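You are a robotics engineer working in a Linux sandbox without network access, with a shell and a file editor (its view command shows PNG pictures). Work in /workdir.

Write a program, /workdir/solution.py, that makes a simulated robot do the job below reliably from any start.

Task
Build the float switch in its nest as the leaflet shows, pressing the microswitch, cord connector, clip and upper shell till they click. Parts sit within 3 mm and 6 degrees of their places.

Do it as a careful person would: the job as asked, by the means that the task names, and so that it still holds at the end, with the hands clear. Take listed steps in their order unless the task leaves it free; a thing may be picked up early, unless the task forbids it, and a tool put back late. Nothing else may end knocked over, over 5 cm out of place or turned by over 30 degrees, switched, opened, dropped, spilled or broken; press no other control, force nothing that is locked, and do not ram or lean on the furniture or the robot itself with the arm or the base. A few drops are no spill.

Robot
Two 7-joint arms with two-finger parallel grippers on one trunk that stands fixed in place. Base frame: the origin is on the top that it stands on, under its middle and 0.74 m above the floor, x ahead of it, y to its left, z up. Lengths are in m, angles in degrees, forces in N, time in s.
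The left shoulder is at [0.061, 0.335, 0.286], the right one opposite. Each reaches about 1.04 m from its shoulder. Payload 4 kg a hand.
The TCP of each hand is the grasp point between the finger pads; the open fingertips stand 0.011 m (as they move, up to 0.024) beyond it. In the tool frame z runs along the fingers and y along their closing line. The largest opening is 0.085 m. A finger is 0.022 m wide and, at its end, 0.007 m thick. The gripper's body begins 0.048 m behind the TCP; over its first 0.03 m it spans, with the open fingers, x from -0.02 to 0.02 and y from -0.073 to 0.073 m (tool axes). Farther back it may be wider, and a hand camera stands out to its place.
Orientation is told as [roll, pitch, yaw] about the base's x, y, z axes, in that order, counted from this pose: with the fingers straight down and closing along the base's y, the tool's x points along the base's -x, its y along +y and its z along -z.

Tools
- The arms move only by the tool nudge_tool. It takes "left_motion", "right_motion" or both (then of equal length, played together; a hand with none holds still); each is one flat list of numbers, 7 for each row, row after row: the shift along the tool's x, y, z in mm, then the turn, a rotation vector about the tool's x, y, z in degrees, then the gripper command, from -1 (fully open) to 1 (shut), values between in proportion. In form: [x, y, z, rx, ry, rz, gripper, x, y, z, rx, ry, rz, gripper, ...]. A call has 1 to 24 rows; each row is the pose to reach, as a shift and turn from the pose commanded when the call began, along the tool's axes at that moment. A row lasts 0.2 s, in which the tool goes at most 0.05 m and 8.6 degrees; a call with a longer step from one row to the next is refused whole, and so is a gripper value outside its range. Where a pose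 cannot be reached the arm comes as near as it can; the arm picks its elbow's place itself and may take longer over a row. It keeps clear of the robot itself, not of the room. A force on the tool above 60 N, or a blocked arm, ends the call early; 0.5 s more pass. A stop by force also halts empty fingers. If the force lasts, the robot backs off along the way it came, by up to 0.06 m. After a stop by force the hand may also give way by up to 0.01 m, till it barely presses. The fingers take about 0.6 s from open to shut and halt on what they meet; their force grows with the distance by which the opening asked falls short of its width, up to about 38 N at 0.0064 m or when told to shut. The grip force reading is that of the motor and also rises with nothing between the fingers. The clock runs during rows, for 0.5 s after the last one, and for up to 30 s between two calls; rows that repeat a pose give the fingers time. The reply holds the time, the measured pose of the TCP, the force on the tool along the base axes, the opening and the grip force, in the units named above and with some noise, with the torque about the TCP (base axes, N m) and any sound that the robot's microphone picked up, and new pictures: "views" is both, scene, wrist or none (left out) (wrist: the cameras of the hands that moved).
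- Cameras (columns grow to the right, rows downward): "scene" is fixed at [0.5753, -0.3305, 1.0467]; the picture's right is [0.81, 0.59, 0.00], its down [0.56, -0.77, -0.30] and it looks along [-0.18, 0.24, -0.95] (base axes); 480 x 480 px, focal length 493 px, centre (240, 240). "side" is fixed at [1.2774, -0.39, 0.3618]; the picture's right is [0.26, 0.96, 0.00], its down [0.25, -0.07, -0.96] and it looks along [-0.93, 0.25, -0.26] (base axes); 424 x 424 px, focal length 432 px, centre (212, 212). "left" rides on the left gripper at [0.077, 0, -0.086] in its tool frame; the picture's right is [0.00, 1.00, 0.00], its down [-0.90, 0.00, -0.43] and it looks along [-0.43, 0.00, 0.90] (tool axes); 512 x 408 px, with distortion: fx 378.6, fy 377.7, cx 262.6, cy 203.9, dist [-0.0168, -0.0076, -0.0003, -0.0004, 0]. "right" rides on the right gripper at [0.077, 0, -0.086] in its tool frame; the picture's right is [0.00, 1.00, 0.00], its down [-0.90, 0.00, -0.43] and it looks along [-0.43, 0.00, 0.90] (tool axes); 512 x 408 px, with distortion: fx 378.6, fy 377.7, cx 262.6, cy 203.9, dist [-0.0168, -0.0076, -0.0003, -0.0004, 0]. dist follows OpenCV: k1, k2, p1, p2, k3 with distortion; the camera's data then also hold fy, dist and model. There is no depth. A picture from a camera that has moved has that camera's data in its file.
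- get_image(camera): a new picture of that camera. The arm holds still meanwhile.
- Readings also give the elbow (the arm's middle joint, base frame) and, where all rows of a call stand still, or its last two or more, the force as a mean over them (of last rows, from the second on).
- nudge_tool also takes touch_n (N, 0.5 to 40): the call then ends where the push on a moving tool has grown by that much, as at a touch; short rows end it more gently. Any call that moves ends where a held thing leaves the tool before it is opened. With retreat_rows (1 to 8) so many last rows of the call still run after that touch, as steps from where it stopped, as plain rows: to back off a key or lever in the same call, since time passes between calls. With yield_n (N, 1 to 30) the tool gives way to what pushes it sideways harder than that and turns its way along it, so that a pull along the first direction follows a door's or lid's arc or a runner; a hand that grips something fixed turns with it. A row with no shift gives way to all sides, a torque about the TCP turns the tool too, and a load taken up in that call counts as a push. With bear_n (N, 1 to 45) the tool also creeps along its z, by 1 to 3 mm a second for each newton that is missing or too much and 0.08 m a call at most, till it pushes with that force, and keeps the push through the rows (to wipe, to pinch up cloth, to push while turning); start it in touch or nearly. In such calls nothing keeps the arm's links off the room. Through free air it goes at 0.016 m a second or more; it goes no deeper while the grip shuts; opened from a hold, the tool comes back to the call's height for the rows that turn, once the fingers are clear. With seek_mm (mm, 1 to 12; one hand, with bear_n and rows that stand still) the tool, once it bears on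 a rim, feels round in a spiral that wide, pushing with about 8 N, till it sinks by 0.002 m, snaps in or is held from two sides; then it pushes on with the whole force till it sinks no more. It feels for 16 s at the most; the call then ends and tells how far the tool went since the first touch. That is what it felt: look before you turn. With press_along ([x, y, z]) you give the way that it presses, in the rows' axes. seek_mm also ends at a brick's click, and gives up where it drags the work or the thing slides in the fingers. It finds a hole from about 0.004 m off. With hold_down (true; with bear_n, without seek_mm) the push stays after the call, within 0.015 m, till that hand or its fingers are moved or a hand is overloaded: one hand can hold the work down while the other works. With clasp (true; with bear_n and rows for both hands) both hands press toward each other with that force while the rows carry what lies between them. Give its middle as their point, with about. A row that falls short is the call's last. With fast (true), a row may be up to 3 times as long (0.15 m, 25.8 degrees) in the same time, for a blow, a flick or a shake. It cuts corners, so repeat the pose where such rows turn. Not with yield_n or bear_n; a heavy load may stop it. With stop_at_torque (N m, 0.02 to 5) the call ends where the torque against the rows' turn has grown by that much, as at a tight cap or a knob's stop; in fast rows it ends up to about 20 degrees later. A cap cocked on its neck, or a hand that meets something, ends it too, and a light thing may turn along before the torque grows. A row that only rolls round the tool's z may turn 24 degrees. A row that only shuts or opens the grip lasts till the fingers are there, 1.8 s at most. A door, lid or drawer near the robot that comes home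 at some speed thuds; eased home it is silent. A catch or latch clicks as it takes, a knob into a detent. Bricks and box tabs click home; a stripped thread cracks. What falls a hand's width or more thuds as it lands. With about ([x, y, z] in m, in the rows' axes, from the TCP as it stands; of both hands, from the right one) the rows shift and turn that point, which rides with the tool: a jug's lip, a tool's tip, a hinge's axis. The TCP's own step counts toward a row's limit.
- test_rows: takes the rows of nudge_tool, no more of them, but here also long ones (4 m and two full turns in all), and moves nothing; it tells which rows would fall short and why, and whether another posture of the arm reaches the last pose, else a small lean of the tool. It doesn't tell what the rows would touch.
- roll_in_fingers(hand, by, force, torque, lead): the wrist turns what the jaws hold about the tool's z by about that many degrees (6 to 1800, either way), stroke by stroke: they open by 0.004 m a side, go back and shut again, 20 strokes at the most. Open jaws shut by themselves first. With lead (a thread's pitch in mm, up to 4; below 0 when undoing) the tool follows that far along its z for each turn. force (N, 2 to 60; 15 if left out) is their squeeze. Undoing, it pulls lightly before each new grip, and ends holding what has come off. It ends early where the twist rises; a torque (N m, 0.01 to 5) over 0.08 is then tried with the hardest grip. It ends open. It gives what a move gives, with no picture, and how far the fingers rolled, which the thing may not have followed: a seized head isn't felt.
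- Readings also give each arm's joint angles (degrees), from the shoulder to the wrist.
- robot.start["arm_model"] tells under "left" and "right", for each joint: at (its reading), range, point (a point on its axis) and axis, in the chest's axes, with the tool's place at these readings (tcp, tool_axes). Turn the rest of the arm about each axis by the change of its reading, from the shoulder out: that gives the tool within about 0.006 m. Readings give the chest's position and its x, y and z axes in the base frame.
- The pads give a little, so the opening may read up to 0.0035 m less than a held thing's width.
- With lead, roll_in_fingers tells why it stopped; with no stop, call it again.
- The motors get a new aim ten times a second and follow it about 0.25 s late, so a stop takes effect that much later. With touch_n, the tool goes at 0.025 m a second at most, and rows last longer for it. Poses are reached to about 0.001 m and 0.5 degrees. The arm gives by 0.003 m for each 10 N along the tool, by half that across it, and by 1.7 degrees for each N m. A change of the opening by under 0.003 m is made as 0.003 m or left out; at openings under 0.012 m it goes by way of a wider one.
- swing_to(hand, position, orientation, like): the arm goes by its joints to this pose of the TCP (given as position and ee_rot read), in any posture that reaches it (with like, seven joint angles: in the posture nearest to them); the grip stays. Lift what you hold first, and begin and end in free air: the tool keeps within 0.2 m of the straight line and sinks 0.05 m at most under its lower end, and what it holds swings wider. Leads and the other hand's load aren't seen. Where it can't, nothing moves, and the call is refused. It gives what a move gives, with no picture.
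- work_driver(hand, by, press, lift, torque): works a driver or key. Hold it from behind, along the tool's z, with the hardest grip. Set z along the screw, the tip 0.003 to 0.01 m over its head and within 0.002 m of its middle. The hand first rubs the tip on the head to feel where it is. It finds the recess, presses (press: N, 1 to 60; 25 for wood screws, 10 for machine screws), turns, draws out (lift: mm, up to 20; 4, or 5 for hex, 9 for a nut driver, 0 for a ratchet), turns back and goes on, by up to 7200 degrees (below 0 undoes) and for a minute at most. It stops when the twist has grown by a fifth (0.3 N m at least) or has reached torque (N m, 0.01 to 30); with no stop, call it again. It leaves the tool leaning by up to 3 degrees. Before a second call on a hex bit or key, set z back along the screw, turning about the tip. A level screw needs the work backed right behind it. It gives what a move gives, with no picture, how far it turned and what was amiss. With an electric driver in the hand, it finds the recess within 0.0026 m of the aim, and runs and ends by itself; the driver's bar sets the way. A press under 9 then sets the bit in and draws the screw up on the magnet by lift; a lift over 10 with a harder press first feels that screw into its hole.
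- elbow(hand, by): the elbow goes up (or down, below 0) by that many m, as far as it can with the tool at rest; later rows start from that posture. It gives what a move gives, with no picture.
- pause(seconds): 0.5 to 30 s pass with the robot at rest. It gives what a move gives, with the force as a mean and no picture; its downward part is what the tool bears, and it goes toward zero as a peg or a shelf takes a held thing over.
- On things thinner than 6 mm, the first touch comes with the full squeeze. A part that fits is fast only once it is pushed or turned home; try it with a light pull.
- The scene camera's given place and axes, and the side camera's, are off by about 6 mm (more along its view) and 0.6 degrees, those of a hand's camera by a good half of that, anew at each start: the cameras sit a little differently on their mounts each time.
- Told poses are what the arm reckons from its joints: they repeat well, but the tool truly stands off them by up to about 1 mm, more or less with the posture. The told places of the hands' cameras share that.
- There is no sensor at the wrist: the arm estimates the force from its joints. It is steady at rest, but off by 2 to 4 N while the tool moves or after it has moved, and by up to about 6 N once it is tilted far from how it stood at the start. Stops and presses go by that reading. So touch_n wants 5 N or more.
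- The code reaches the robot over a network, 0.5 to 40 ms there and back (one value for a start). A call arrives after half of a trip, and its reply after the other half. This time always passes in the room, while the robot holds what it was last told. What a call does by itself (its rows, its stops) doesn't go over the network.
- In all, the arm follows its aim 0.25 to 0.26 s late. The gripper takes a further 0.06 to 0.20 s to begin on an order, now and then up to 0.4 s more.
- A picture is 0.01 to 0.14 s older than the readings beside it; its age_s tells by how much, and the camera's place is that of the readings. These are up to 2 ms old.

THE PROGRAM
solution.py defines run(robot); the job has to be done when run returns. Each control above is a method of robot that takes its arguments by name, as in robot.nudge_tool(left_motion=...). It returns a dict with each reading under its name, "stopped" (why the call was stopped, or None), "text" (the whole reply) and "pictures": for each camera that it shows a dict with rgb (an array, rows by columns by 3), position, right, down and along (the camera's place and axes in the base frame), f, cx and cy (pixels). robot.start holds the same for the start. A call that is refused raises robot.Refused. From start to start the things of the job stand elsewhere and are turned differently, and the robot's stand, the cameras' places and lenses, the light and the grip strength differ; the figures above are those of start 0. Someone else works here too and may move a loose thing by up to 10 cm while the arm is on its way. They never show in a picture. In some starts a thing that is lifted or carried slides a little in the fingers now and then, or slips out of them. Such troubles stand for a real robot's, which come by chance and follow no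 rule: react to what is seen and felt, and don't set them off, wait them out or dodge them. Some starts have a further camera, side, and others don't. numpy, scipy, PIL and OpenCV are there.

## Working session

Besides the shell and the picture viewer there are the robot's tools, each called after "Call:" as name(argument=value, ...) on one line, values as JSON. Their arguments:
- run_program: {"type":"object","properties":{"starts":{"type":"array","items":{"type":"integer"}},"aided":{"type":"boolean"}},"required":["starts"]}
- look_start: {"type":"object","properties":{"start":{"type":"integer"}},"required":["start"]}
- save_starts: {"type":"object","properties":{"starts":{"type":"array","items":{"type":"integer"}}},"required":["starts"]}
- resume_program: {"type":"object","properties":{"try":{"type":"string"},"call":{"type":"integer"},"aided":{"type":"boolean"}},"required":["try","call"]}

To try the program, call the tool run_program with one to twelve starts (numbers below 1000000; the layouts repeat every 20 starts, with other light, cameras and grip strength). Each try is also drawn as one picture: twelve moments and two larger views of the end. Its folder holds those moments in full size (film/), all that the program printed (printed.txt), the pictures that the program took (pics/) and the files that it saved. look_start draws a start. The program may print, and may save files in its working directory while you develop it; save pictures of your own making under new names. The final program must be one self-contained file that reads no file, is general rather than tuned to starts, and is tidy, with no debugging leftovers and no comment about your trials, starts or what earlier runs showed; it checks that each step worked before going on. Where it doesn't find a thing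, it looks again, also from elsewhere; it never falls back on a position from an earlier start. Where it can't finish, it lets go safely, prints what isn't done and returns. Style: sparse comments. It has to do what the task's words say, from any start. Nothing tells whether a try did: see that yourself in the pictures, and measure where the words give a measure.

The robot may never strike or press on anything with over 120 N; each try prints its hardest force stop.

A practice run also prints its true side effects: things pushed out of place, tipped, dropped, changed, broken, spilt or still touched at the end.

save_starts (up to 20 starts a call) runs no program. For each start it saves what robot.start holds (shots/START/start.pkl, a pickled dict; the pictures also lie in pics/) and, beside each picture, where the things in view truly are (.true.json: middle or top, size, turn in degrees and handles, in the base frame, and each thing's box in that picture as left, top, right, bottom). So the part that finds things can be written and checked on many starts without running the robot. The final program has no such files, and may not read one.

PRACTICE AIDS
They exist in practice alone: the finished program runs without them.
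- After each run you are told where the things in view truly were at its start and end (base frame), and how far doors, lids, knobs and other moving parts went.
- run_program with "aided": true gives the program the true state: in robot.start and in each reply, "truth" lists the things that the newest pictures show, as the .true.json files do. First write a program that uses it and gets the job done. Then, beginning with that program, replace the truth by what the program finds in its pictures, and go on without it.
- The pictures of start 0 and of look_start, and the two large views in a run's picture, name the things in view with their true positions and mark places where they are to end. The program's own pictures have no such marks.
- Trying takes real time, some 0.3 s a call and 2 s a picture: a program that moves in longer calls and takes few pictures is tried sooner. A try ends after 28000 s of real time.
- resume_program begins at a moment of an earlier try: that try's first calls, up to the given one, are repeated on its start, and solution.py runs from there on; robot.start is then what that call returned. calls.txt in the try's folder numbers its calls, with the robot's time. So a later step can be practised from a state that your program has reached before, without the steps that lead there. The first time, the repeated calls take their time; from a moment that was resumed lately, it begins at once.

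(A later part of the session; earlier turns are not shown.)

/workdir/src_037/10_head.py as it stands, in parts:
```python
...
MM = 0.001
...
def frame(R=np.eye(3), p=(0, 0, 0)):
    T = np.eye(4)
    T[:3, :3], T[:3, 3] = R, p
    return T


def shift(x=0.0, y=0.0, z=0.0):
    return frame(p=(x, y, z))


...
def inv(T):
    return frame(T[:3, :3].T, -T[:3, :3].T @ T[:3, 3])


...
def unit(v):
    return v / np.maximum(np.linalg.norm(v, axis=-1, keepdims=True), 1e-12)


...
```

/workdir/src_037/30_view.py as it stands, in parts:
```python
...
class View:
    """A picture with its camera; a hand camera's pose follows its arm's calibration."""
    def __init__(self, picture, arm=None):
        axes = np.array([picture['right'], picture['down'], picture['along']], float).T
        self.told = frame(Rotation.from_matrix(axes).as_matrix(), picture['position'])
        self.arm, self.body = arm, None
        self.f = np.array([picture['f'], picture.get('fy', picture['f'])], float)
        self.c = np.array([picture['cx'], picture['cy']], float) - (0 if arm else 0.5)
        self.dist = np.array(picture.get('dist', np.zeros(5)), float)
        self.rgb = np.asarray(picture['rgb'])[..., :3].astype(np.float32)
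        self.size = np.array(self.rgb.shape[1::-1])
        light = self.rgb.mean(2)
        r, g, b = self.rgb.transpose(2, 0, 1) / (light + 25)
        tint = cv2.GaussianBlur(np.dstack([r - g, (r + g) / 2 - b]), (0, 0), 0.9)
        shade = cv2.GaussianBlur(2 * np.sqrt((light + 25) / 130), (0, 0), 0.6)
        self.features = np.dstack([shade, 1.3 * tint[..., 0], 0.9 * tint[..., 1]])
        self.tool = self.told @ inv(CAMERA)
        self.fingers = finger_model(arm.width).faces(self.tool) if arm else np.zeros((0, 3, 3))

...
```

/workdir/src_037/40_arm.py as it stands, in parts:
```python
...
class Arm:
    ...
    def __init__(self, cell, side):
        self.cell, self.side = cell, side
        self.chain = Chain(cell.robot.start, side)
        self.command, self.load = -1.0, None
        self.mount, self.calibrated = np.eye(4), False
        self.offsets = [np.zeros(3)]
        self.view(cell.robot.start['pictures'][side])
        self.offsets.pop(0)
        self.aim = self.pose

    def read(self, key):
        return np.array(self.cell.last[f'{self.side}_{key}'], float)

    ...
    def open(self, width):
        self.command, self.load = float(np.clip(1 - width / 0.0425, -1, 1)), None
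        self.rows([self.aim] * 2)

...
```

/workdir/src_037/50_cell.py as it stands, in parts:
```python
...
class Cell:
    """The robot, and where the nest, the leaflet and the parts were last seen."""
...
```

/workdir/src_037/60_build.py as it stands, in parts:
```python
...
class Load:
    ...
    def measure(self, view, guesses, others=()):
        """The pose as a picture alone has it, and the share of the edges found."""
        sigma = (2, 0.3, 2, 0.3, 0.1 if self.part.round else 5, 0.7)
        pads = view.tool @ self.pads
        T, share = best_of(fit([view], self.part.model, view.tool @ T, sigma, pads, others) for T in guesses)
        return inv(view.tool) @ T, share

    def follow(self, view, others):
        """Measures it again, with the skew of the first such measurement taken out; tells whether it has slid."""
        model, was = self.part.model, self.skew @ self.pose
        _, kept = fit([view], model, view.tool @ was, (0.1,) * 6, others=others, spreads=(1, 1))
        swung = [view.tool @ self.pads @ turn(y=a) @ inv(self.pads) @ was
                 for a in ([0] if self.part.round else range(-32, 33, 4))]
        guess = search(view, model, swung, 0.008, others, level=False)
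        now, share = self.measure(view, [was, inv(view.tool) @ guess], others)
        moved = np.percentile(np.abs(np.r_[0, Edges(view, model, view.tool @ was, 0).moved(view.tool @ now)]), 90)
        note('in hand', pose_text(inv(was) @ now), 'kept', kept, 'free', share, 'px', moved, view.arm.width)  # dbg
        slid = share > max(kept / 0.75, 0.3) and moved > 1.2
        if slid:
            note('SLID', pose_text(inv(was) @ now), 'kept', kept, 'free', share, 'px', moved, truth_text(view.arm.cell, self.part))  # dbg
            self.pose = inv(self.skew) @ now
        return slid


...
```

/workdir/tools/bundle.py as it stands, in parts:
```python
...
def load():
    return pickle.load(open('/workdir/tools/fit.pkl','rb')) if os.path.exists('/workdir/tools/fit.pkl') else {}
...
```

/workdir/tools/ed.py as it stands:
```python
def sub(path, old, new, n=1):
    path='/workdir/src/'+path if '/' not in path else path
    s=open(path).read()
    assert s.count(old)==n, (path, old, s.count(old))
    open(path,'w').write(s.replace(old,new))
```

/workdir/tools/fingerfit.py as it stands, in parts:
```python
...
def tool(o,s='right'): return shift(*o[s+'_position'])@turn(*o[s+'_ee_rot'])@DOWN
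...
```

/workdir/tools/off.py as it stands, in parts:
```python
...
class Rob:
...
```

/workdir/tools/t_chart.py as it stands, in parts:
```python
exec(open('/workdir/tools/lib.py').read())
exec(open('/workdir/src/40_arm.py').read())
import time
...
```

```bash
cd /workdir && python3 - <<'E'
exec(open('tools/ed.py').read())
sub('src/60_build.py',"""        now, share = self.measure(view, [was, inv(view.tool) @ guess], others)
""","""        sunk = [shift(z=z * MM) @ was for z in range(4)]
        now, share = self.measure(view, [*sunk, inv(view.tool) @ guess], others)
""")
sub('src/40_arm.py',"""        self.mount, self.calibrated = np.eye(4), False
        self.offsets = [np.zeros(3)]
        self.view(cell.robot.start['pictures'][side])
        self.offsets.pop(0)
        self.aim = self.pose
""","""        self.mount, self.stray, self.calibrated = np.eye(4), np.eye(4), False
        view = View(cell.robot.start['pictures'][side], self)
        off = self.read('position') - view.tool[:3, 3]
        self.offsets = [unit(off) * min(np.linalg.norm(off), 0.0018)]
        # Any more than that means that the camera's told place on the hand is not the usual one.
        self.stray = shift(*(off - self.offsets[0]) @ view.told[:3, :3])
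        self.aim = self.pose
""")
sub('src/30_view.py',"""        self.told = frame(Rotation.from_matrix(axes).as_matrix(), picture['position'])
""","""        self.told = frame(Rotation.from_matrix(axes).as_matrix(), picture['position'])
        if arm:
            self.told = self.told @ arm.stray
""")
E
python3 tools/build.py
cat > /tmp/t.py <<'E'
exec(open('/workdir/tools/off.py').read())
for f in sorted(glob.glob('/workdir/shots/*/start.pkl'))+sorted(glob.glob('/workdir/runs/03*/log.pkl')):
    s=pickle.load(open(f,'rb'))
    if isinstance(s,tuple): s=s[0]
    if not isinstance(s,dict): continue
    r=Rob(); r.start=s; c=Cell(r)
    for a in c.arms:
        if np.linalg.norm(a.stray[:3,3])>0: print(f,a.side,a.stray[:3,3]*1000,a.offset*1000, (a.read('position')-View(s['pictures'][a.side],a).tool[:3,3])*1000)
E
python3 /tmp/t.py
```

```text
1949 lines
/workdir/shots/1/start.pkl left [ 0.  0. -0.] [ 0.125 -0.17  -0.257] [ 0.125 -0.17  -0.257]
/workdir/shots/10/start.pkl right [ 0.  0. -0.] [ 1.102 -0.522  0.891] [ 1.102 -0.522  0.891]
/workdir/shots/1000/start.pkl left [-0. -0.  0.] [-0.056  0.012  0.239] [-0.056  0.012  0.239]
/workdir/shots/1001/start.pkl left [ 0. -0.  0.] [0.313 0.282 0.112] [0.313 0.282 0.112]
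/workdir/shots/1003/start.pkl right [ 0. -0. -0.] [-0.956 -0.566  0.761] [-0.956 -0.566  0.761]
/workdir/shots/1005/start.pkl right [-0.  0. -0.] [-0.683 -0.84   0.926] [-0.683 -0.84   0.926]
/workdir/shots/1006/start.pkl left [ 0. -0.  0.] [ 0.021  0.35  -0.171] [ 0.021  0.35  -0.171]
/workdir/shots/1007/start.pkl right [0. 0. 0.] [0.809 0.557 1.008] [0.809 0.557 1.008]
/workdir/shots/1009/start.pkl right [ 0.  0. -0.] [-0.84  -0.357  0.653] [-0.84  -0.357  0.653]
/workdir/shots/1011/start.pkl right [ 0.  0. -0.] [-0.944 -0.407  0.76 ] [-0.944 -0.407  0.76 ]
/workdir/shots/1012/start.pkl right [ 0. -0. -0.] [-0.867  0.928  1.029] [-0.867  0.928  1.029]
/workdir/shots/1012/start.pkl left [-0.  0. -0.] [ 0.094 -0.35   0.384] [ 0.094 -0.35   0.384]
/workdir/shots/1013/start.pkl left [ 0.  0. -0.] [0.21  0.161 0.198] [0.21  0.161 0.198]
/workdir/shots/1014/start.pkl right [ 0.  0. -0.] [-0.106  0.956  1.005] [-0.106  0.956  1.005]
/workdir/shots/1015/start.pkl right [-0. -0.  0.] [ 0.706 -0.451  1.205] [ 0.706 -0.451  1.205]
/workdir/shots/1015/start.pkl left [ 0.  0. -0.] [-0.221 -0.086 -0.219] [-0.221 -0.086 -0.219]
/workdir/shots/1018/start.pkl left [ 0.  0. -0.] [0.233 0.14  0.129] [0.233 0.14  0.129]
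/workdir/shots/1021/start.pkl left [ 0. -0.  0.] [ 0.029  0.226 -0.064] [ 0.029  0.226 -0.064]
/workdir/shots/1023/start.pkl left [-0.  0. -0.] [-0.075  0.279 -0.057] [-0.075  0.279 -0.057]
/workdir/shots/1026/start.pkl right [ 0. -0.  0.] [ 0.117 -0.971  0.647] [ 0.117 -0.971  0.647]
/workdir/shots/1028/start.pkl right [-0.057  0.051 -0.06 ] [ 0.37  -1.063  1.405] [ 0.37  -1.063  1.405]
/workdir/shots/1028/start.pkl left [-0. -0.  0.] [0.129 0.16  0.215] [0.129 0.16  0.215]
/workdir/shots/1030/start.pkl left [-0.  0.  0.] [ 0.26   0.225 -0.036] [ 0.26   0.225 -0.036]
/workdir/shots/1032/start.pkl right [0. 0. 0.] [-0.879 -0.901  1.029] [-0.879 -0.901  1.029]
/workdir/shots/1034/start.pkl right [-0. -0. -0.] [-0.967  0.25   0.729] [-0.967  0.25   0.729]
/workdir/shots/1035/start.pkl right [ 0. -0.  0.] [-0.025  0.797  0.778] [-0.025  0.797  0.778]
/workdir/shots/1037/start.pkl left [ 0. -0.  0.] [ 0.049 -0.492  0.221] [ 0.049 -0.492  0.221]
/workdir/shots/1038/start.pkl left [ 0.  0. -0.] [-0.087 -0.102  0.112] [-0.087 -0.102  0.112]
/workdir/shots/1040/start.pkl right [-0. -0. -0.] [-0.552 -0.899  1.053] [-0.552 -0.899  1.053]
/workdir/shots/1041/start.pkl right [0. 0. 0.] [-0.479 -1.206  0.74 ] [-0.479 -1.206  0.74 ]
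/workdir/shots/1041/start.pkl left [ 0. -0. -0.] [-0.106  0.273 -0.005] [-0.106  0.273 -0.005]
/workdir/shots/1045/start.pkl right [-0. -0. -0.] [-0.732 -0.802  1.049] [-0.732 -0.802  1.049]
/workdir/shots/1045/start.pkl left [-0. -0. -0.] [0.402 0.029 0.191] [0.402 0.029 0.191]
/workdir/shots/1046/start.pkl right [ 0.  0. -0.] [-0.641  0.132  0.474] [-0.641  0.132  0.474]
/workdir/shots/1050/start.pkl right [-0.  0. -0.] [ 0.848 -0.398  0.774] [ 0.848 -0.398  0.774]
/workdir/shots/1051/start.pkl right [-0.  0.  0.] [ 0.583 -0.94   0.874] [ 0.583 -0.94   0.874]
/workdir/shots/1052/start.pkl right [-0. -0.  0.] [-0.906 -0.871  0.916] [-0.906 -0.871  0.916]
/workdir/shots/1052/start.pkl left [-0. -0.  0.] [-0.055  0.249 -0.219] [-0.055  0.249 -0.219]
/workdir/shots/1053/start.pkl right [-0. -0. -0.] [-0.771  0.142  1.015] [-0.771  0.142  1.015]
/workdir/shots/1053/start.pkl left [0. 0. 0.] [ 0.014 -0.015 -0.01 ] [ 0.014 -0.015 -0.01 ]
/workdir/shots/1054/start.pkl right [-0. -0. -0.] [-0.052 -0.338  0.754] [-0.052 -0.338  0.754]
/workdir/shots/1055/start.pkl left [ 0. -0.  0.] [-0.029  0.205  0.185] [-0.029  0.205  0.185]
/workdir/shots/1060/start.pkl left [ 0. -0.  0.] [ 0.167  0.16  -0.029] [ 0.167  0.16  -0.029]
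/workdir/shots/1061/start.pkl right [ 0.  0. -0.] [-0.944  0.522  0.76 ] [-0.944  0.522  0.76 ]
/workdir/shots/1062/start.pkl right [ 0. -0.  0.] [-0.035 -0.959  1.224] [-0.035 -0.959  1.224]
/workdir/shots/1063/start.pkl right [-0. -0.  0.] [-0.532  0.536  0.948] [-0.532  0.536  0.948]
/workdir/shots/1064/start.pkl right [ 0. -0.  0.] [ 0.367 -0.627  0.671] [ 0.367 -0.627  0.671]
/workdir/shots/1064/start.pkl left [ 0. -0. -0.] [ 0.071 -0.19  -0.137] [ 0.071 -0.19  -0.137]
/workdir/shots/1066/start.pkl left [-0.  0. -0.] [-0.037  0.101 -0.044] [-0.037  0.101 -0.044]
/workdir/shots/1067/start.pkl right [ 0. -0. -0.] [-0.375  0.734  0.522] [-0.375  0.734  0.522]
/workdir/shots/1067/start.pkl left [0. 0. 0.] [-0.06  -0.126  0.047] [-0.06  -0.126  0.047]
/workdir/shots/1068/start.pkl right [-0.  0.  0.] [-0.364 -0.829  1.232] [-0.364 -0.829  1.232]
/workdir/shots/1069/start.pkl right [-0. -0.  0.] [ 0.909 -0.62   0.919] [ 0.909 -0.62   0.919]
/workdir/shots/1071/start.pkl right [-0.  0. -0.] [-0.232  1.022  1.149] [-0.232  1.022  1.149]
/workdir/shots/1072/start.pkl right [ 0. -0. -0.] [-0.286 -0.763  1.112] [-0.286 -0.763  1.112]
/workdir/shots/1074/start.pkl right [-0. -0. -0.] [-0.644 -0.539  0.76 ] [-0.644 -0.539  0.76 ]
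/workdir/shots/1077/start.pkl right [-0.  0. -0.] [ 0.809 -0.93   1.119] [ 0.809 -0.93   1.119]
/workdir/shots/1079/start.pkl right [ 0. -0. -0.] [ 0.229 -0.883  0.836] [ 0.229 -0.883  0.836]
/workdir/shots/1079/start.pkl left [-0. -0. -0.] [-0.014  0.426 -0.012] [-0.014  0.426 -0.012]
/workdir/shots/1082/start.pkl right [0. 0. 0.] [-0.421  0.911  1.081] [-0.421  0.911  1.081]
/workdir/shots/1085/start.pkl right [ 0.  0. -0.] [-1.094  0.216  0.805] [-1.094  0.216  0.805]
/workdir/shots/1087/start.pkl right [ 0.021  0.039 -0.02 ] [0.99  0.787 1.28 ] [0.99  0.787 1.28 ]
/workdir/shots/1088/start.pkl right [ 0. -0. -0.] [ 0.898 -0.459  1.098] [ 0.898 -0.459  1.098]
/workdir/shots/1090/start.pkl right [ 0.  0. -0.] [ 0.006 -1.081  0.883] [ 0.006 -1.081  0.883]
/workdir/shots/1090/start.pkl left [ 0. -0. -0.] [ 0.271  0.059 -0.137] [ 0.271  0.059 -0.137]
/workdir/shots/1091/start.pkl right [-0.  0. -0.] [-0.229 -0.846  0.963] [-0.229 -0.846  0.963]
/workdir/shots/1092/start.pkl left [-0.  0. -0.] [ 0.356 -0.014  0.15 ] [ 0.356 -0.014  0.15 ]
/workdir/shots/1094/start.pkl right [ 0. -0.  0.] [-0.206 -1.044  1.184] [-0.206 -1.044  1.184]
/workdir/shots/1095/start.pkl left [-0.  0. -0.] [-0.421 -0.123  1.092] [-0.421 -0.123  1.092]
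/workdir/shots/1097/start.pkl right [-0. -0. -0.] [-0.371  0.771  0.857] [-0.371  0.771  0.857]
/workdir/shots/1099/start.pkl right [ 0.  0. -0.] [-0.564 -0.959  0.953] [-0.564 -0.959  0.953]
/workdir/shots/11/start.pkl left [ 0. -0.  0.] [-0.056  0.238 -0.139] [-0.056  0.238 -0.139]
/workdir/shots/1100/start.pkl right [-0. -0.  0.] [0.283 0.635 0.485] [0.283 0.635 0.485]
/workdir/shots/1102/start.pkl right [-0. -0.  0.] [1.263 0.437 0.956] [1.263 0.437 0.956]
/workdir/shots/1104/start.pkl right [-0.  0. -0.] [-0.063  1.095  0.943] [-0.063  1.095  0.943]
/workdir/shots/12/start.pkl right [-0. -0.  0.] [0.744 0.829 0.961] [0.744 0.829 0.961]
/workdir/shots/12/start.pkl left [0. 0. 0.] [-0.083 -0.433  0.015] [-0.083 -0.433  0.015]
/workdir/shots/14/start.pkl right [ 0.  0. -0.] [-0.656  1.278  1.06 ] [-0.656  1.278  1.06 ]
/workdir/shots/15/start.pkl right [ 0.006  0.001 -0.005] [-0.316  1.397  1.09 ] [-0.316  1.397  1.09 ]
/workdir/shots/15/start.pkl left [-0. -0.  0.] [-0.033 -0.321 -0.129] [-0.033 -0.321 -0.129]
/workdir/shots/18/start.pkl right [-0. -0.  0.] [-0.729  0.627  0.685] [-0.729  0.627  0.685]
/workdir/shots/18/start.pkl left [ 0.  0. -0.] [-0.183 -0.7    0.226] [-0.183 -0.7    0.226]
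/workdir/shots/19/start.pkl right [-0. -0. -0.] [1.129 0.282 1.036] [1.129 0.282 1.036]
/workdir/shots/2/start.pkl right [-0. -0.  0.] [ 0.179 -0.868  0.702] [ 0.179 -0.868  0.702]
/workdir/shots/2/start.pkl left [ 0. -0. -0.] [-0.106  0.443 -0.005] [-0.106  0.443 -0.005]
/workdir/shots/5/start.pkl left [-0. -0. -0.] [ 0.171  0.227 -0.037] [ 0.171  0.227 -0.037]
/workdir/shots/6/start.pkl right [-0.  0.  0.] [-1.002  0.536  1.219] [-1.002  0.536  1.219]
/workdir/shots/6/start.pkl left [ 0. -0. -0.] [ 0.083 -0.359 -0.026] [ 0.083 -0.359 -0.026]
/workdir/shots/9/start.pkl right [ 0. -0. -0.] [0.671 0.184 0.785] [0.671 0.184 0.785]
/workdir/runs/030_start34/log.pkl left [-0. -0. -0.] [ 0.236 -0.225  0.043] [ 0.236 -0.225  0.043]
/workdir/runs/030_start41/log.pkl right [-0. -0.  0.] [0.702 0.851 1.012] [0.702 0.851 1.012]
/workdir/runs/030_start42/log.pkl left [ 0. -0.  0.] [-0.156  0.264 -0.039] [-0.156  0.264 -0.039]
/workdir/runs/030_start43/log.pkl right [-0. -0. -0.] [-0.09  -1.208  1.198] [-0.09  -1.208  1.198]
/workdir/runs/030_start43/log.pkl left [-0. -0. -0.] [0.114 0.31  0.012] [0.114 0.31  0.012]
/workdir/runs/030_start44/log.pkl right [-0.057  0.409 -0.502] [ 0.425 -0.157  1.742] [ 0.425 -0.157  1.742]
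/workdir/runs/030_start44/log.pkl left [-0.  0.  0.] [ 0.01  -0.057 -0.002] [ 0.01  -0.057 -0.002]
/workdir/runs/030_start47/log.pkl left [-0. -0. -0.] [ 0.052  0.054 -0.054] [ 0.052  0.054 -0.054]
/workdir/runs/036_start48/log.pkl right [-0.001 -0.002 -0.007] [-1.113 -0.319  1.379] [-1.113 -0.319  1.379]
/workdir/runs/036_start49/log.pkl right [0. 0. 0.] [-0.483 -0.866  0.615] [-0.483 -0.866  0.615]
/workdir/runs/036_start50/log.pkl right [-0. -0.  0.] [ 0.14  -1.103  0.647] [ 0.14  -1.103  0.647]
/workdir/runs/036_start51/log.pkl left [-0. -0. -0.] [0.202 0.056 0.291] [0.202 0.056 0.291]
/workdir/runs/036_start53/log.pkl right [ 0. -0.  0.] [-0.041 -1.023  1.174] [-0.041 -1.023  1.174]
/workdir/runs/037_start57/log.pkl left [ 0.  0. -0.] [-0.283  0.062  0.115] [-0.283  0.062  0.115]
/workdir/runs/037_start58/log.pkl right [-0.  0. -0.] [ 1.006 -0.381  0.926] [ 1.006 -0.381  0.926]
/workdir/runs/037_start59/log.pkl right [-0. -0. -0.] [-0.762  0.41   1.045] [-0.762  0.41   1.045]
/workdir/runs/037_start61/log.pkl right [ 0. -0.  0.] [ 1.186 -0.339  0.909] [ 1.186 -0.339  0.909]
/workdir/runs/037_start62/log.pkl right [-0.178 -0.249 -3.333] [-0.895 -0.096  1.559] [-0.895 -0.096  1.559]
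/workdir/runs/037_start62/log.pkl left [-0. -0. -0.] [ 0.056 -0.012  0.071] [ 0.056 -0.012  0.071]
/workdir/runs/037_start66/log.pkl right [ 0.  0. -0.] [ 1.094 -0.372  0.905] [ 1.094 -0.372  0.905]
/workdir/runs/037_start67/log.pkl left [ 0. -0.  0.] [0.021 0.204 0.029] [0.021 0.204 0.029]
/workdir/runs/037_start68/log.pkl right [ 0. -0.  0.] [-1.094 -0.107  1.005] [-1.094 -0.107  1.005]
```

Call:
run_program(starts=[62,67,69,70,71,72,73,74,75,77,78,79])

```text
start 62: the program ran to its end; ended at 340 s after 246 calls; force stops 0; side effects: none; picture: runs/038_start62/film.png
truly, at the start (base frame, m): lower shell middle [0.35, -0.112, 0.009], turned -92.0 degrees; ball cage middle [0.387, 0.141, 0.008], turned -87.0 degrees; striker middle [0.209, 0.006, 0.01], turned -44.0 degrees; steel ball middle [0.564, 0.045, 0.01], turned -83.0 degrees; microswitch middle [0.273, -0.054, 0.005], turned 0.0 degrees; cord connector middle [0.524, 0.041, 0.008], turned -58.0 degrees; cage clip middle [0.723, 0.064, 0.008], turned -30.0 degrees; upper shell middle [0.7, -0.053, 0.014], turned 21.0 degrees; leaflet middle [0.498, 0.31, 0.133], turned -5.0 degrees
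truly, at the end (base frame, m): lower shell middle [0.502, -0.05, 0.017], turned 0.0 degrees; ball cage middle [0.485, -0.05, 0.02], turned 0.0 degrees; striker middle [0.506, -0.049, 0.025], turned 0.0 degrees; steel ball middle [0.482, -0.05, 0.024], turned -82.0 degrees; microswitch middle [0.524, -0.05, 0.023], turned 0.0 degrees; cord connector middle [0.56, -0.05, 0.022], turned -1.0 degrees; cage clip middle [0.485, -0.05, 0.032], turned 0.0 degrees; upper shell middle [0.502, -0.05, 0.032], turned 1.0 degrees
The float switch is built.
END sim time 340.0 calls 246 real 318

start 67: the program ran to its end; ended at 470 s after 292 calls; force stops 0; side effects: none; picture: runs/038_start67/film.png
truly, at the start (base frame, m): lower shell middle [0.163, 0.049, 0.009], turned 22.0 degrees; ball cage middle [0.17, -0.044, 0.008], turned 35.0 degrees; striker middle [0.189, -0.11, 0.01], turned 60.0 degrees; steel ball middle [0.422, 0.036, 0.01], turned 54.0 degrees; microswitch middle [0.099, 0.134, 0.005], turned -166.0 degrees; cord connector middle [0.385, -0.237, 0.008], turned -70.0 degrees; cage clip middle [0.121, -0.172, 0.008], turned 24.0 degrees; upper shell middle [0.435, -0.084, 0.014], turned -114.0 degrees; leaflet middle [0.639, -0.073, 0.133], turned -87.0 degrees
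truly, at the end (base frame, m): lower shell middle [0.3, -0.052, 0.017], turned -90.0 degrees; ball cage middle [0.3, -0.035, 0.02], turned -89.0 degrees; steel ball middle [0.299, -0.031, 0.024], turned 45.0 degrees; microswitch middle [0.3, -0.075, 0.023], turned -90.0 degrees; cord connector middle [0.3, -0.11, 0.022], turned -90.0 degrees; cage clip middle [0.3, -0.035, 0.032], turned 90.0 degrees; upper shell middle [0.3, -0.052, 0.032], turned -89.0 degrees
The float switch is built.
END sim time 470.1 calls 292 real 431

start 69: the program ran to its end; ended at 412 s after 264 calls; force stops 0; side effects: none; picture: runs/038_start69/film.png
truly, at the start (base frame, m): lower shell middle [0.504, -0.241, 0.009], turned 126.0 degrees; ball cage middle [0.555, 0.078, 0.008], turned -6.0 degrees; striker middle [0.375, -0.085, 0.01], turned -69.0 degrees; steel ball middle [0.677, 0.06, 0.01], turned 129.0 degrees; microswitch middle [0.31, -0.132, 0.005], turned 109.0 degrees; cord connector middle [0.44, 0.091, 0.008], turned -137.0 degrees; cage clip middle [0.348, 0.07, 0.008], turned -179.0 degrees; upper shell middle [0.745, -0.131, 0.014], turned -144.0 degrees; leaflet middle [0.419, 0.281, 0.133], turned -3.0 degrees
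truly, at the end (base frame, m): lower shell middle [0.502, -0.05, 0.017], turned 0.0 degrees; ball cage middle [0.485, -0.051, 0.02], turned 0.0 degrees; striker middle [0.506, -0.05, 0.025], turned 0.0 degrees; steel ball middle [0.481, -0.051, 0.024], turned 69.0 degrees; microswitch middle [0.525, -0.05, 0.023], turned 0.0 degrees; cord connector middle [0.56, -0.05, 0.022], turned -1.0 degrees; cage clip middle [0.485, -0.051, 0.032], turned -180.0 degrees; upper shell middle [0.502, -0.05, 0.032], turned 1.0 degrees
The float switch is built.
END sim time 412.0 calls 264 real 376

start 70: the program ran to its end; ended at 442 s after 317 calls; force stops 0; side effects: none; picture: runs/038_start70/film.png
truly, at the start (base frame, m): lower shell middle [0.419, -0.272, 0.009], turned 52.0 degrees; ball cage middle [0.341, -0.119, 0.008], turned -131.0 degrees; striker middle [0.573, -0.243, 0.01], turned -49.0 degrees; steel ball middle [0.362, -0.034, 0.01], turned 143.0 degrees; microswitch middle [0.347, 0.017, 0.005], turned -108.0 degrees; cord connector middle [0.508, 0.103, 0.008], turned -127.0 degrees; cage clip middle [0.571, 0.132, 0.008], turned -149.0 degrees; upper shell middle [0.646, 0.026, 0.014], turned -164.0 degrees; leaflet middle [0.495, 0.281, 0.133], turned 2.0 degrees
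truly, at the end (base frame, m): lower shell middle [0.452, -0.05, 0.017], turned 0.0 degrees; ball cage middle [0.435, -0.05, 0.02], turned 0.0 degrees; striker middle [0.455, -0.05, 0.025], turned 0.0 degrees; steel ball middle [0.431, -0.049, 0.024], turned 145.0 degrees; microswitch middle [0.474, -0.05, 0.023], turned 1.0 degrees; cord connector middle [0.51, -0.05, 0.022], turned 0.0 degrees; cage clip middle [0.435, -0.05, 0.032], turned 179.0 degrees; upper shell middle [0.452, -0.05, 0.032], turned 0.0 degrees
Trouble: the cord connector does not go in
Trouble: the steel ball slipped out of the fingers
The float switch is built.
END sim time 442.3 calls 317 real 422

start 71: the program ran to its end; ended at 412 s after 262 calls; force stops 0; side effects: none; picture: runs/038_start71/film.png
truly, at the start (base frame, m): lower shell middle [0.148, -0.037, 0.009], turned 17.0 degrees; ball cage middle [0.41, -0.188, 0.008], turned -98.0 degrees; striker middle [0.365, 0.165, 0.01], turned -84.0 degrees; steel ball middle [0.426, 0.037, 0.01], turned -87.0 degrees; microswitch middle [0.488, 0.064, 0.005], turned -58.0 degrees; cord connector middle [0.64, -0.213, 0.008], turned 23.0 degrees; cage clip middle [0.298, -0.176, 0.008], turned 52.0 degrees; upper shell middle [0.638, -0.002, 0.014], turned 47.0 degrees; leaflet middle [0.393, 0.312, 0.133], turned -6.0 degrees
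truly, at the end (base frame, m): lower shell middle [0.402, -0.05, 0.017], turned 0.0 degrees; ball cage middle [0.384, -0.05, 0.02], turned 0.0 degrees; striker middle [0.405, -0.05, 0.025], turned 0.0 degrees; steel ball middle [0.381, -0.05, 0.024], turned -87.0 degrees; microswitch middle [0.424, -0.05, 0.023], turned 0.0 degrees; cord connector middle [0.46, -0.05, 0.022], turned 0.0 degrees; cage clip middle [0.384, -0.05, 0.032], turned 0.0 degrees; upper shell middle [0.402, -0.05, 0.032], turned 0.0 degrees
Trouble: the lower shell is not as it was seen
The float switch is built.
END sim time 411.7 calls 262 real 366

start 72: the program ran to its end; ended at 404 s after 252 calls; force stops 0; side effects: none; picture: runs/038_start72/film.png
truly, at the start (base frame, m): lower shell middle [0.138, -0.203, 0.009], turned -117.0 degrees; ball cage middle [0.45, -0.228, 0.008], turned -19.0 degrees; striker middle [0.379, 0.117, 0.01], turned -3.0 degrees; steel ball middle [0.262, -0.474, 0.01], turned 11.0 degrees; microswitch middle [0.317, 0.034, 0.005], turned 127.0 degrees; cord connector middle [0.345, -0.281, 0.008], turned 117.0 degrees; cage clip middle [0.213, 0.026, 0.008], turned 60.0 degrees; upper shell middle [0.416, -0.097, 0.014], turned 70.0 degrees; leaflet middle [0.653, -0.168, 0.133], turned -72.0 degrees
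truly, at the end (base frame, m): lower shell middle [0.3, -0.152, 0.017], turned -90.0 degrees; ball cage middle [0.3, -0.135, 0.02], turned -90.0 degrees; striker middle [0.3, -0.156, 0.025], turned -90.0 degrees; steel ball middle [0.3, -0.131, 0.024], turned 1.0 degrees; microswitch middle [0.3, -0.175, 0.023], turned -90.0 degrees; cord connector middle [0.299, -0.21, 0.022], turned -90.0 degrees; cage clip middle [0.3, -0.135, 0.032], turned 90.0 degrees; upper shell middle [0.3, -0.152, 0.032], turned -90.0 degrees
Trouble: the lower shell is not as it was seen
The float switch is built.
END sim time 404.2 calls 252 real 361

start 73: the program ran to its end; ended at 417 s after 274 calls; force stops 0; side effects: none; picture: runs/038_start73/film.png
truly, at the start (base frame, m): lower shell middle [0.205, -0.054, 0.009], turned 39.0 degrees; ball cage middle [0.423, -0.169, 0.008], turned 173.0 degrees; striker middle [0.498, 0.039, 0.01], turned 77.0 degrees; steel ball middle [0.535, -0.177, 0.01], turned 5.0 degrees; microswitch middle [0.43, 0.088, 0.005], turned 129.0 degrees; cord connector middle [0.308, -0.059, 0.008], turned 164.0 degrees; cage clip middle [0.623, 0.032, 0.008], turned -50.0 degrees; upper shell middle [0.322, -0.212, 0.014], turned 157.0 degrees; leaflet middle [0.468, 0.313, 0.133], turned 8.0 degrees
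truly, at the end (base frame, m): lower shell middle [0.452, -0.05, 0.017], turned 0.0 degrees; ball cage middle [0.434, -0.05, 0.02], turned 0.0 degrees; striker middle [0.457, -0.05, 0.025], turned 0.0 degrees; steel ball middle [0.431, -0.05, 0.024], turned 5.0 degrees; microswitch middle [0.474, -0.05, 0.023], turned 0.0 degrees; cord connector middle [0.51, -0.05, 0.022], turned -1.0 degrees; cage clip middle [0.434, -0.05, 0.032], turned 0.0 degrees; upper shell middle [0.452, -0.05, 0.032], turned 0.0 degrees
Trouble: the lower shell slipped out of the fingers
Trouble: the lower shell slipped out of the fingers
The float switch is built.
END sim time 417.1 calls 274 real 383

start 74: the program ran to its end; ended at 417 s after 263 calls; force stops 0; side effects: none; picture: runs/038_start74/film.png
truly, at the start (base frame, m): lower shell middle [0.333, -0.12, 0.009], turned 136.0 degrees; ball cage middle [0.175, -0.073, 0.008], turned -61.0 degrees; striker middle [0.651, 0.001, 0.01], turned 92.0 degrees; steel ball middle [0.726, -0.235, 0.01], turned -139.0 degrees; microswitch middle [0.539, -0.152, 0.005], turned -144.0 degrees; cord connector middle [0.526, -0.218, 0.008], turned 38.0 degrees; cage clip middle [0.375, 0.062, 0.008], turned 57.0 degrees; upper shell middle [0.754, -0.021, 0.014], turned 97.0 degrees; leaflet middle [0.472, 0.294, 0.133], turned -6.0 degrees
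truly, at the end (base frame, m): lower shell middle [0.502, -0.05, 0.017], turned 0.0 degrees; ball cage middle [0.484, -0.05, 0.02], turned 0.0 degrees; striker middle [0.506, -0.05, 0.025], turned 1.0 degrees; steel ball middle [0.481, -0.05, 0.024], turned -38.0 degrees; microswitch middle [0.524, -0.05, 0.023], turned 0.0 degrees; cord connector middle [0.56, -0.05, 0.022], turned 0.0 degrees; cage clip middle [0.484, -0.05, 0.032], turned 0.0 degrees; upper shell middle [0.502, -0.05, 0.032], turned 0.0 degrees
The float switch is built.
END sim time 416.6 calls 261 real 371

start 75: the program ran to its end; ended at 573 s after 330 calls; force stops 0; side effects: none; picture: runs/038_start75/film.png
truly, at the start (base frame, m): lower shell middle [0.294, -0.111, 0.009], turned 132.0 degrees; ball cage middle [0.295, -0.382, 0.008], turned -80.0 degrees; striker middle [0.412, -0.199, 0.01], turned 49.0 degrees; steel ball middle [0.392, -0.329, 0.01], turned 20.0 degrees; microswitch middle [0.125, -0.1, 0.005], turned -22.0 degrees; cord connector middle [0.424, -0.392, 0.008], turned -27.0 degrees; cage clip middle [0.18, -0.315, 0.008], turned 138.0 degrees; upper shell middle [0.512, -0.293, 0.014], turned 62.0 degrees; leaflet middle [0.497, 0.011, 0.133], turned -39.0 degrees
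truly, at the end (base frame, m): lower shell middle [0.213, -0.213, 0.017], turned -45.0 degrees; ball cage middle [0.201, -0.202, 0.02], turned -45.0 degrees; striker middle [0.216, -0.217, 0.025], turned -46.0 degrees; steel ball middle [0.198, -0.2, 0.024], turned 169.0 degrees; microswitch middle [0.229, -0.229, 0.023], turned -45.0 degrees; cord connector middle [0.254, -0.254, 0.022], turned -45.0 degrees; cage clip middle [0.201, -0.202, 0.032], turned 135.0 degrees; upper shell middle [0.213, -0.213, 0.032], turned -45.0 degrees
The float switch is built.
END sim time 572.6 calls 329 real 471

start 77: the program ran to its end; ended at 456 s after 291 calls; force stops 0; side effects: none; picture: runs/038_start77/film.png
truly, at the start (base frame, m): lower shell middle [0.237, -0.215, 0.009], turned -153.0 degrees; ball cage middle [0.228, -0.037, 0.008], turned 174.0 degrees; striker middle [0.246, 0.037, 0.01], turned 39.0 degrees; steel ball middle [0.603, -0.134, 0.01], turned -58.0 degrees; microswitch middle [0.188, 0.02, 0.005], turned 32.0 degrees; cord connector middle [0.335, -0.267, 0.008], turned -166.0 degrees; cage clip middle [0.464, -0.175, 0.008], turned -143.0 degrees; upper shell middle [0.488, 0.031, 0.014], turned -61.0 degrees; leaflet middle [0.425, 0.257, 0.133], turned -8.0 degrees
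truly, at the end (base frame, m): lower shell middle [0.402, -0.1, 0.017], turned 0.0 degrees; ball cage middle [0.385, -0.1, 0.02], turned 0.0 degrees; striker middle [0.407, -0.1, 0.025], turned 0.0 degrees; steel ball middle [0.38, -0.1, 0.024], turned -78.0 degrees; microswitch middle [0.424, -0.1, 0.023], turned 0.0 degrees; cord connector middle [0.46, -0.1, 0.022], turned 1.0 degrees; cage clip middle [0.385, -0.1, 0.032], turned 180.0 degrees; upper shell middle [0.402, -0.1, 0.032], turned 0.0 degrees
The float switch is built.
END sim time 455.7 calls 291 real 425

start 78: the program ran to its end; ended at 416 s after 261 calls; force stops 0; side effects: none; picture: runs/038_start78/film.png
truly, at the start (base frame, m): lower shell middle [0.419, 0.093, 0.009], turned -31.0 degrees; ball cage middle [0.41, -0.292, 0.008], turned 68.0 degrees; striker middle [0.361, 0.008, 0.01], turned -75.0 degrees; steel ball middle [0.172, -0.244, 0.01], turned 32.0 degrees; microswitch middle [0.243, 0.118, 0.005], turned -42.0 degrees; cord connector middle [0.301, 0.018, 0.008], turned 66.0 degrees; cage clip middle [0.201, 0.056, 0.008], turned 124.0 degrees; upper shell middle [0.314, -0.427, 0.014], turned 11.0 degrees; leaflet middle [0.652, -0.093, 0.133], turned -84.0 degrees
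truly, at the end (base frame, m): lower shell middle [0.3, -0.152, 0.017], turned -90.0 degrees; ball cage middle [0.3, -0.135, 0.02], turned -89.0 degrees; striker middle [0.301, -0.156, 0.025], turned -90.0 degrees; microswitch middle [0.3, -0.175, 0.023], turned -90.0 degrees; cord connector middle [0.3, -0.21, 0.022], turned -90.0 degrees; cage clip middle [0.3, -0.135, 0.032], turned 91.0 degrees; upper shell middle [0.3, -0.152, 0.032], turned -90.0 degrees
Trouble: the lower shell is not as it was seen
The float switch is built.
END sim time 416.2 calls 261 real 372

start 79: the program ran to its end; ended at 430 s after 279 calls; force stops 0; side effects: none; picture: runs/038_start79/film.png
truly, at the start (base frame, m): lower shell middle [0.384, -0.19, 0.009], turned -65.0 degrees; ball cage middle [0.294, -0.211, 0.008], turned -40.0 degrees; striker middle [0.474, -0.254, 0.01], turned -18.0 degrees; steel ball middle [0.57, 0.015, 0.01], turned -27.0 degrees; microswitch middle [0.554, 0.079, 0.005], turned -58.0 degrees; cord connector middle [0.608, -0.203, 0.008], turned 94.0 degrees; cage clip middle [0.23, -0.009, 0.008], turned 26.0 degrees; upper shell middle [0.662, -0.059, 0.014], turned 115.0 degrees; leaflet middle [0.558, 0.25, 0.133], turned 11.0 degrees
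truly, at the end (base frame, m): lower shell middle [0.502, -0.1, 0.017], turned 1.0 degrees; ball cage middle [0.484, -0.1, 0.02], turned 1.0 degrees; striker middle [0.505, -0.1, 0.025], turned 0.0 degrees; steel ball middle [0.481, -0.1, 0.024], turned -66.0 degrees; microswitch middle [0.524, -0.1, 0.023], turned 1.0 degrees; cord connector middle [0.56, -0.099, 0.022], turned 1.0 degrees; cage clip middle [0.484, -0.1, 0.032], turned 1.0 degrees; upper shell middle [0.502, -0.1, 0.032], turned 0.0 degrees
The float switch is built.
END sim time 430.3 calls 279 real 388
```

```bash
cd /workdir && cp -r src src_038 && python3 tools/rep.py 38 38 40 | grep -v "astray .* score\|set down at"
```

```text
## 038_start62 DONE snaps 4 ['END sim time 340.0 calls 246 real 318']
    lower shell : SLID (0.9 -0.1 -1.8 | 0.1 4.1 -0.1) kept 0.334 free 0.663 px 6.334
    upper shell : down (0.5 0.6 2.2 | -0.1 -0.2 0.2) [-0.3 -0.3  5.1] proud 2.317
## 038_start67 DONE snaps 4 ['END sim time 470.1 calls 292 real 431']
    lower shell : grasp (8, 0) False left width 0.052 lie 0.0
    microswitch : SLID (0.6 -0.0 -0.5 | 0.0 -3.4 -0.1) kept 0.548 free 0.758 px 1.697
## 038_start69 DONE snaps 4 ['END sim time 412.0 calls 264 real 376']
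    upper shell : grasp (8, 0) False right width 0.057 lie 0.0
## 038_start70 DONE snaps 4 ['END sim time 442.3 calls 317 real 422']
    cord connector : SLID (-0.9 -0.1 2.4 | -0.0 8.2 0.1) kept 0.329 free 0.516 px 6.052
    cord connector : down (-1.1 -0.2 1.9 | -0.1 8.5 -0.1) [ 0.1 -1.5  1.8] proud 3.783
    cord connector : down (-0.4 -0.3 10.2 | 0.1 0.1 -0.1) [-1.  -0.1  2.9] proud 10.254
    cord connector : down (-0.5 -0.2 10.4 | 0.2 0.1 0.0) [-2.  -1.   2.6] proud 10.427
    cord connector : down (0.3 -0.7 3.9 | -0.0 0.4 0.0) [-1.3  0.2  7.4] proud 4.025
    cord connector : down (-0.4 -0.3 5.3 | 0.2 0.2 0.0) [-1.2  0.5  1.8] proud 5.379
    cord connector : down (0.1 -0.4 10.6 | 0.1 0.1 -0.0) [-1.1  0.3  3.4] proud 10.623
    cord connector : down (-0.1 -0.2 10.8 | 0.2 0.1 -0.0) [ 0.6 -0.5  2.5] proud 10.819
    cord connector : down (-0.2 -0.3 5.4 | -0.0 0.4 0.1) [1.9 0.1 1.9] proud 5.514
    cord connector : TROUBLE the cord connector does not go in 187.1 138
    cord connector : SLID (0.4 0.0 -1.7 | 0.0 -6.8 -0.1) kept 0.493 free 0.691 px 3.05
    steel ball : [nudge_tool t=325.4] heard: thud / stopped in row 5 (right hand): the held thing left the tool; the commanded pose is now the measured one
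    steel ball : TROUBLE the steel ball slipped out of the fingers 325.4 245
## 038_start71 DONE snaps 4 ['END sim time 411.7 calls 262 real 366']
    lower shell : grasp (16, 0) False left width 0.052 lie 0.0
    lower shell : TROUBLE the lower shell is not as it was seen 45.5 31
    clip : NOTE resync (0.4 0.5 -2.5 | 0.0 -0.2 -0.2)
    upper shell : SLID (0.2 -0.1 1.2 | 0.1 -3.2 -0.2) kept 0.571 free 0.911 px 1.621
    upper shell : down (0.6 -0.3 5.5 | 0.2 -3.6 -0.4) [-1.5  2.5 10.1] proud 8.599
## 038_start72 DONE snaps 4 ['END sim time 404.2 calls 252 real 361']
    lower shell : TROUBLE the lower shell is not as it was seen 42.8 23
## 038_start73 DONE snaps 4 ['END sim time 417.1 calls 274 real 383']
    lower shell : [nudge_tool t=36.1] stopped in row 4 (left hand): the held thing left the tool; the commanded pose is now the measured one
    lower shell : TROUBLE the lower shell slipped out of the fingers 36.1 26
    lower shell : [nudge_tool t=64.0] stopped in row 4 (left hand): the held thing left the tool; the commanded pose is now the measured one
    lower shell : TROUBLE the lower shell slipped out of the fingers 64.0 41
    ball cage : SLID (0.3 0.0 -1.3 | -0.0 -0.6 -0.0) kept 0.362 free 0.601 px 3.454
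    upper shell : SLID (-0.0 -0.1 -0.4 | 0.0 -0.8 -0.2) kept 0.564 free 0.788 px 1.339
## 038_start74 DONE snaps 4 ['END sim time 416.6 calls 261 real 371']
    upper shell : grasp (-8, -6) False right width 0.057 lie 0.0
    upper shell : down (0.5 0.6 2.4 | 0.1 -0.2 -0.1) [-0.9 -0.6  6.2] proud 2.615
## 038_start75 DONE snaps 4 ['END sim time 572.6 calls 329 real 471']
    cord connector : grasp (0, 0) False right width 0.016 lie 0.0
    ball cage : grasp (-8, 0) False left width 0.027 lie 0.0
    steel ball : grasp (0, 0) False right width 0.019 lie 0.0
    upper shell : grasp (0, 0) False right width 0.057 lie 0.0
## 038_start77 DONE snaps 4 ['END sim time 455.7 calls 291 real 425']
    upper shell : SLID (0.5 0.1 1.0 | 0.1 -3.7 0.0) kept 0.621 free 0.89 px 1.229
    upper shell : down (0.3 0.2 5.4 | -0.1 -4.0 0.1) [1.6 1.6 2. ] proud 8.745
    upper shell : down (0.5 0.3 4.5 | -0.3 -0.8 0.2) [0.2 1.9 1.8] proud 5.244
    upper shell : NOTE resync (0.2 0.8 -2.2 | 0.2 -0.8 -0.2)
    upper shell : down (0.7 -0.2 18.0 | -0.2 -0.1 0.3) [0.3 0.6 1.3] proud 18.171
    upper shell : down (-0.1 0.1 2.1 | -0.2 0.1 0.3) [2.5 1.  5.6] proud 2.307
## 038_start78 DONE snaps 4 ['END sim time 416.2 calls 261 real 372']
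    lower shell : TROUBLE the lower shell is not as it was seen 39.7 31
    lower shell : SLID (1.0 0.2 -1.6 | -0.0 3.5 0.5) kept 0.317 free 0.662 px 5.81
    upper shell : SLID (0.4 -0.2 1.7 | 0.0 -3.9 -0.5) kept 0.617 free 0.929 px 1.974
    upper shell : down (0.9 -0.5 6.0 | -0.1 -4.2 -0.6) [0.1 0.1 1.3] proud 9.498
    upper shell : down (-0.0 0.3 2.5 | 0.1 -0.2 -0.3) [-0.2 -0.8  1.8] proud 2.67
## 038_start79 DONE snaps 4 ['END sim time 430.3 calls 279 real 388']
    microswitch : SLID (0.4 -0.0 -2.3 | 0.0 -3.8 0.1) kept 0.13 free 0.672 px 4.129
    cord connector : down (-1.5 -0.3 9.2 | 0.1 -0.1 0.0) [ 0.5 -0.5  1.8] proud 9.252
    cord connector : NOTE resync (-1.7 -0.2 0.8 | 0.1 0.1 0.1)
    cord connector : down (-0.8 -1.1 9.3 | 0.1 -0.1 -0.1) [1.8 0.  2.9] proud 9.356
    cord connector : NOTE resync (-1.2 1.0 1.2 | 0.1 0.1 0.2)
    ball cage : grasp (-8, 0) False left width 0.027 lie 0.0
```

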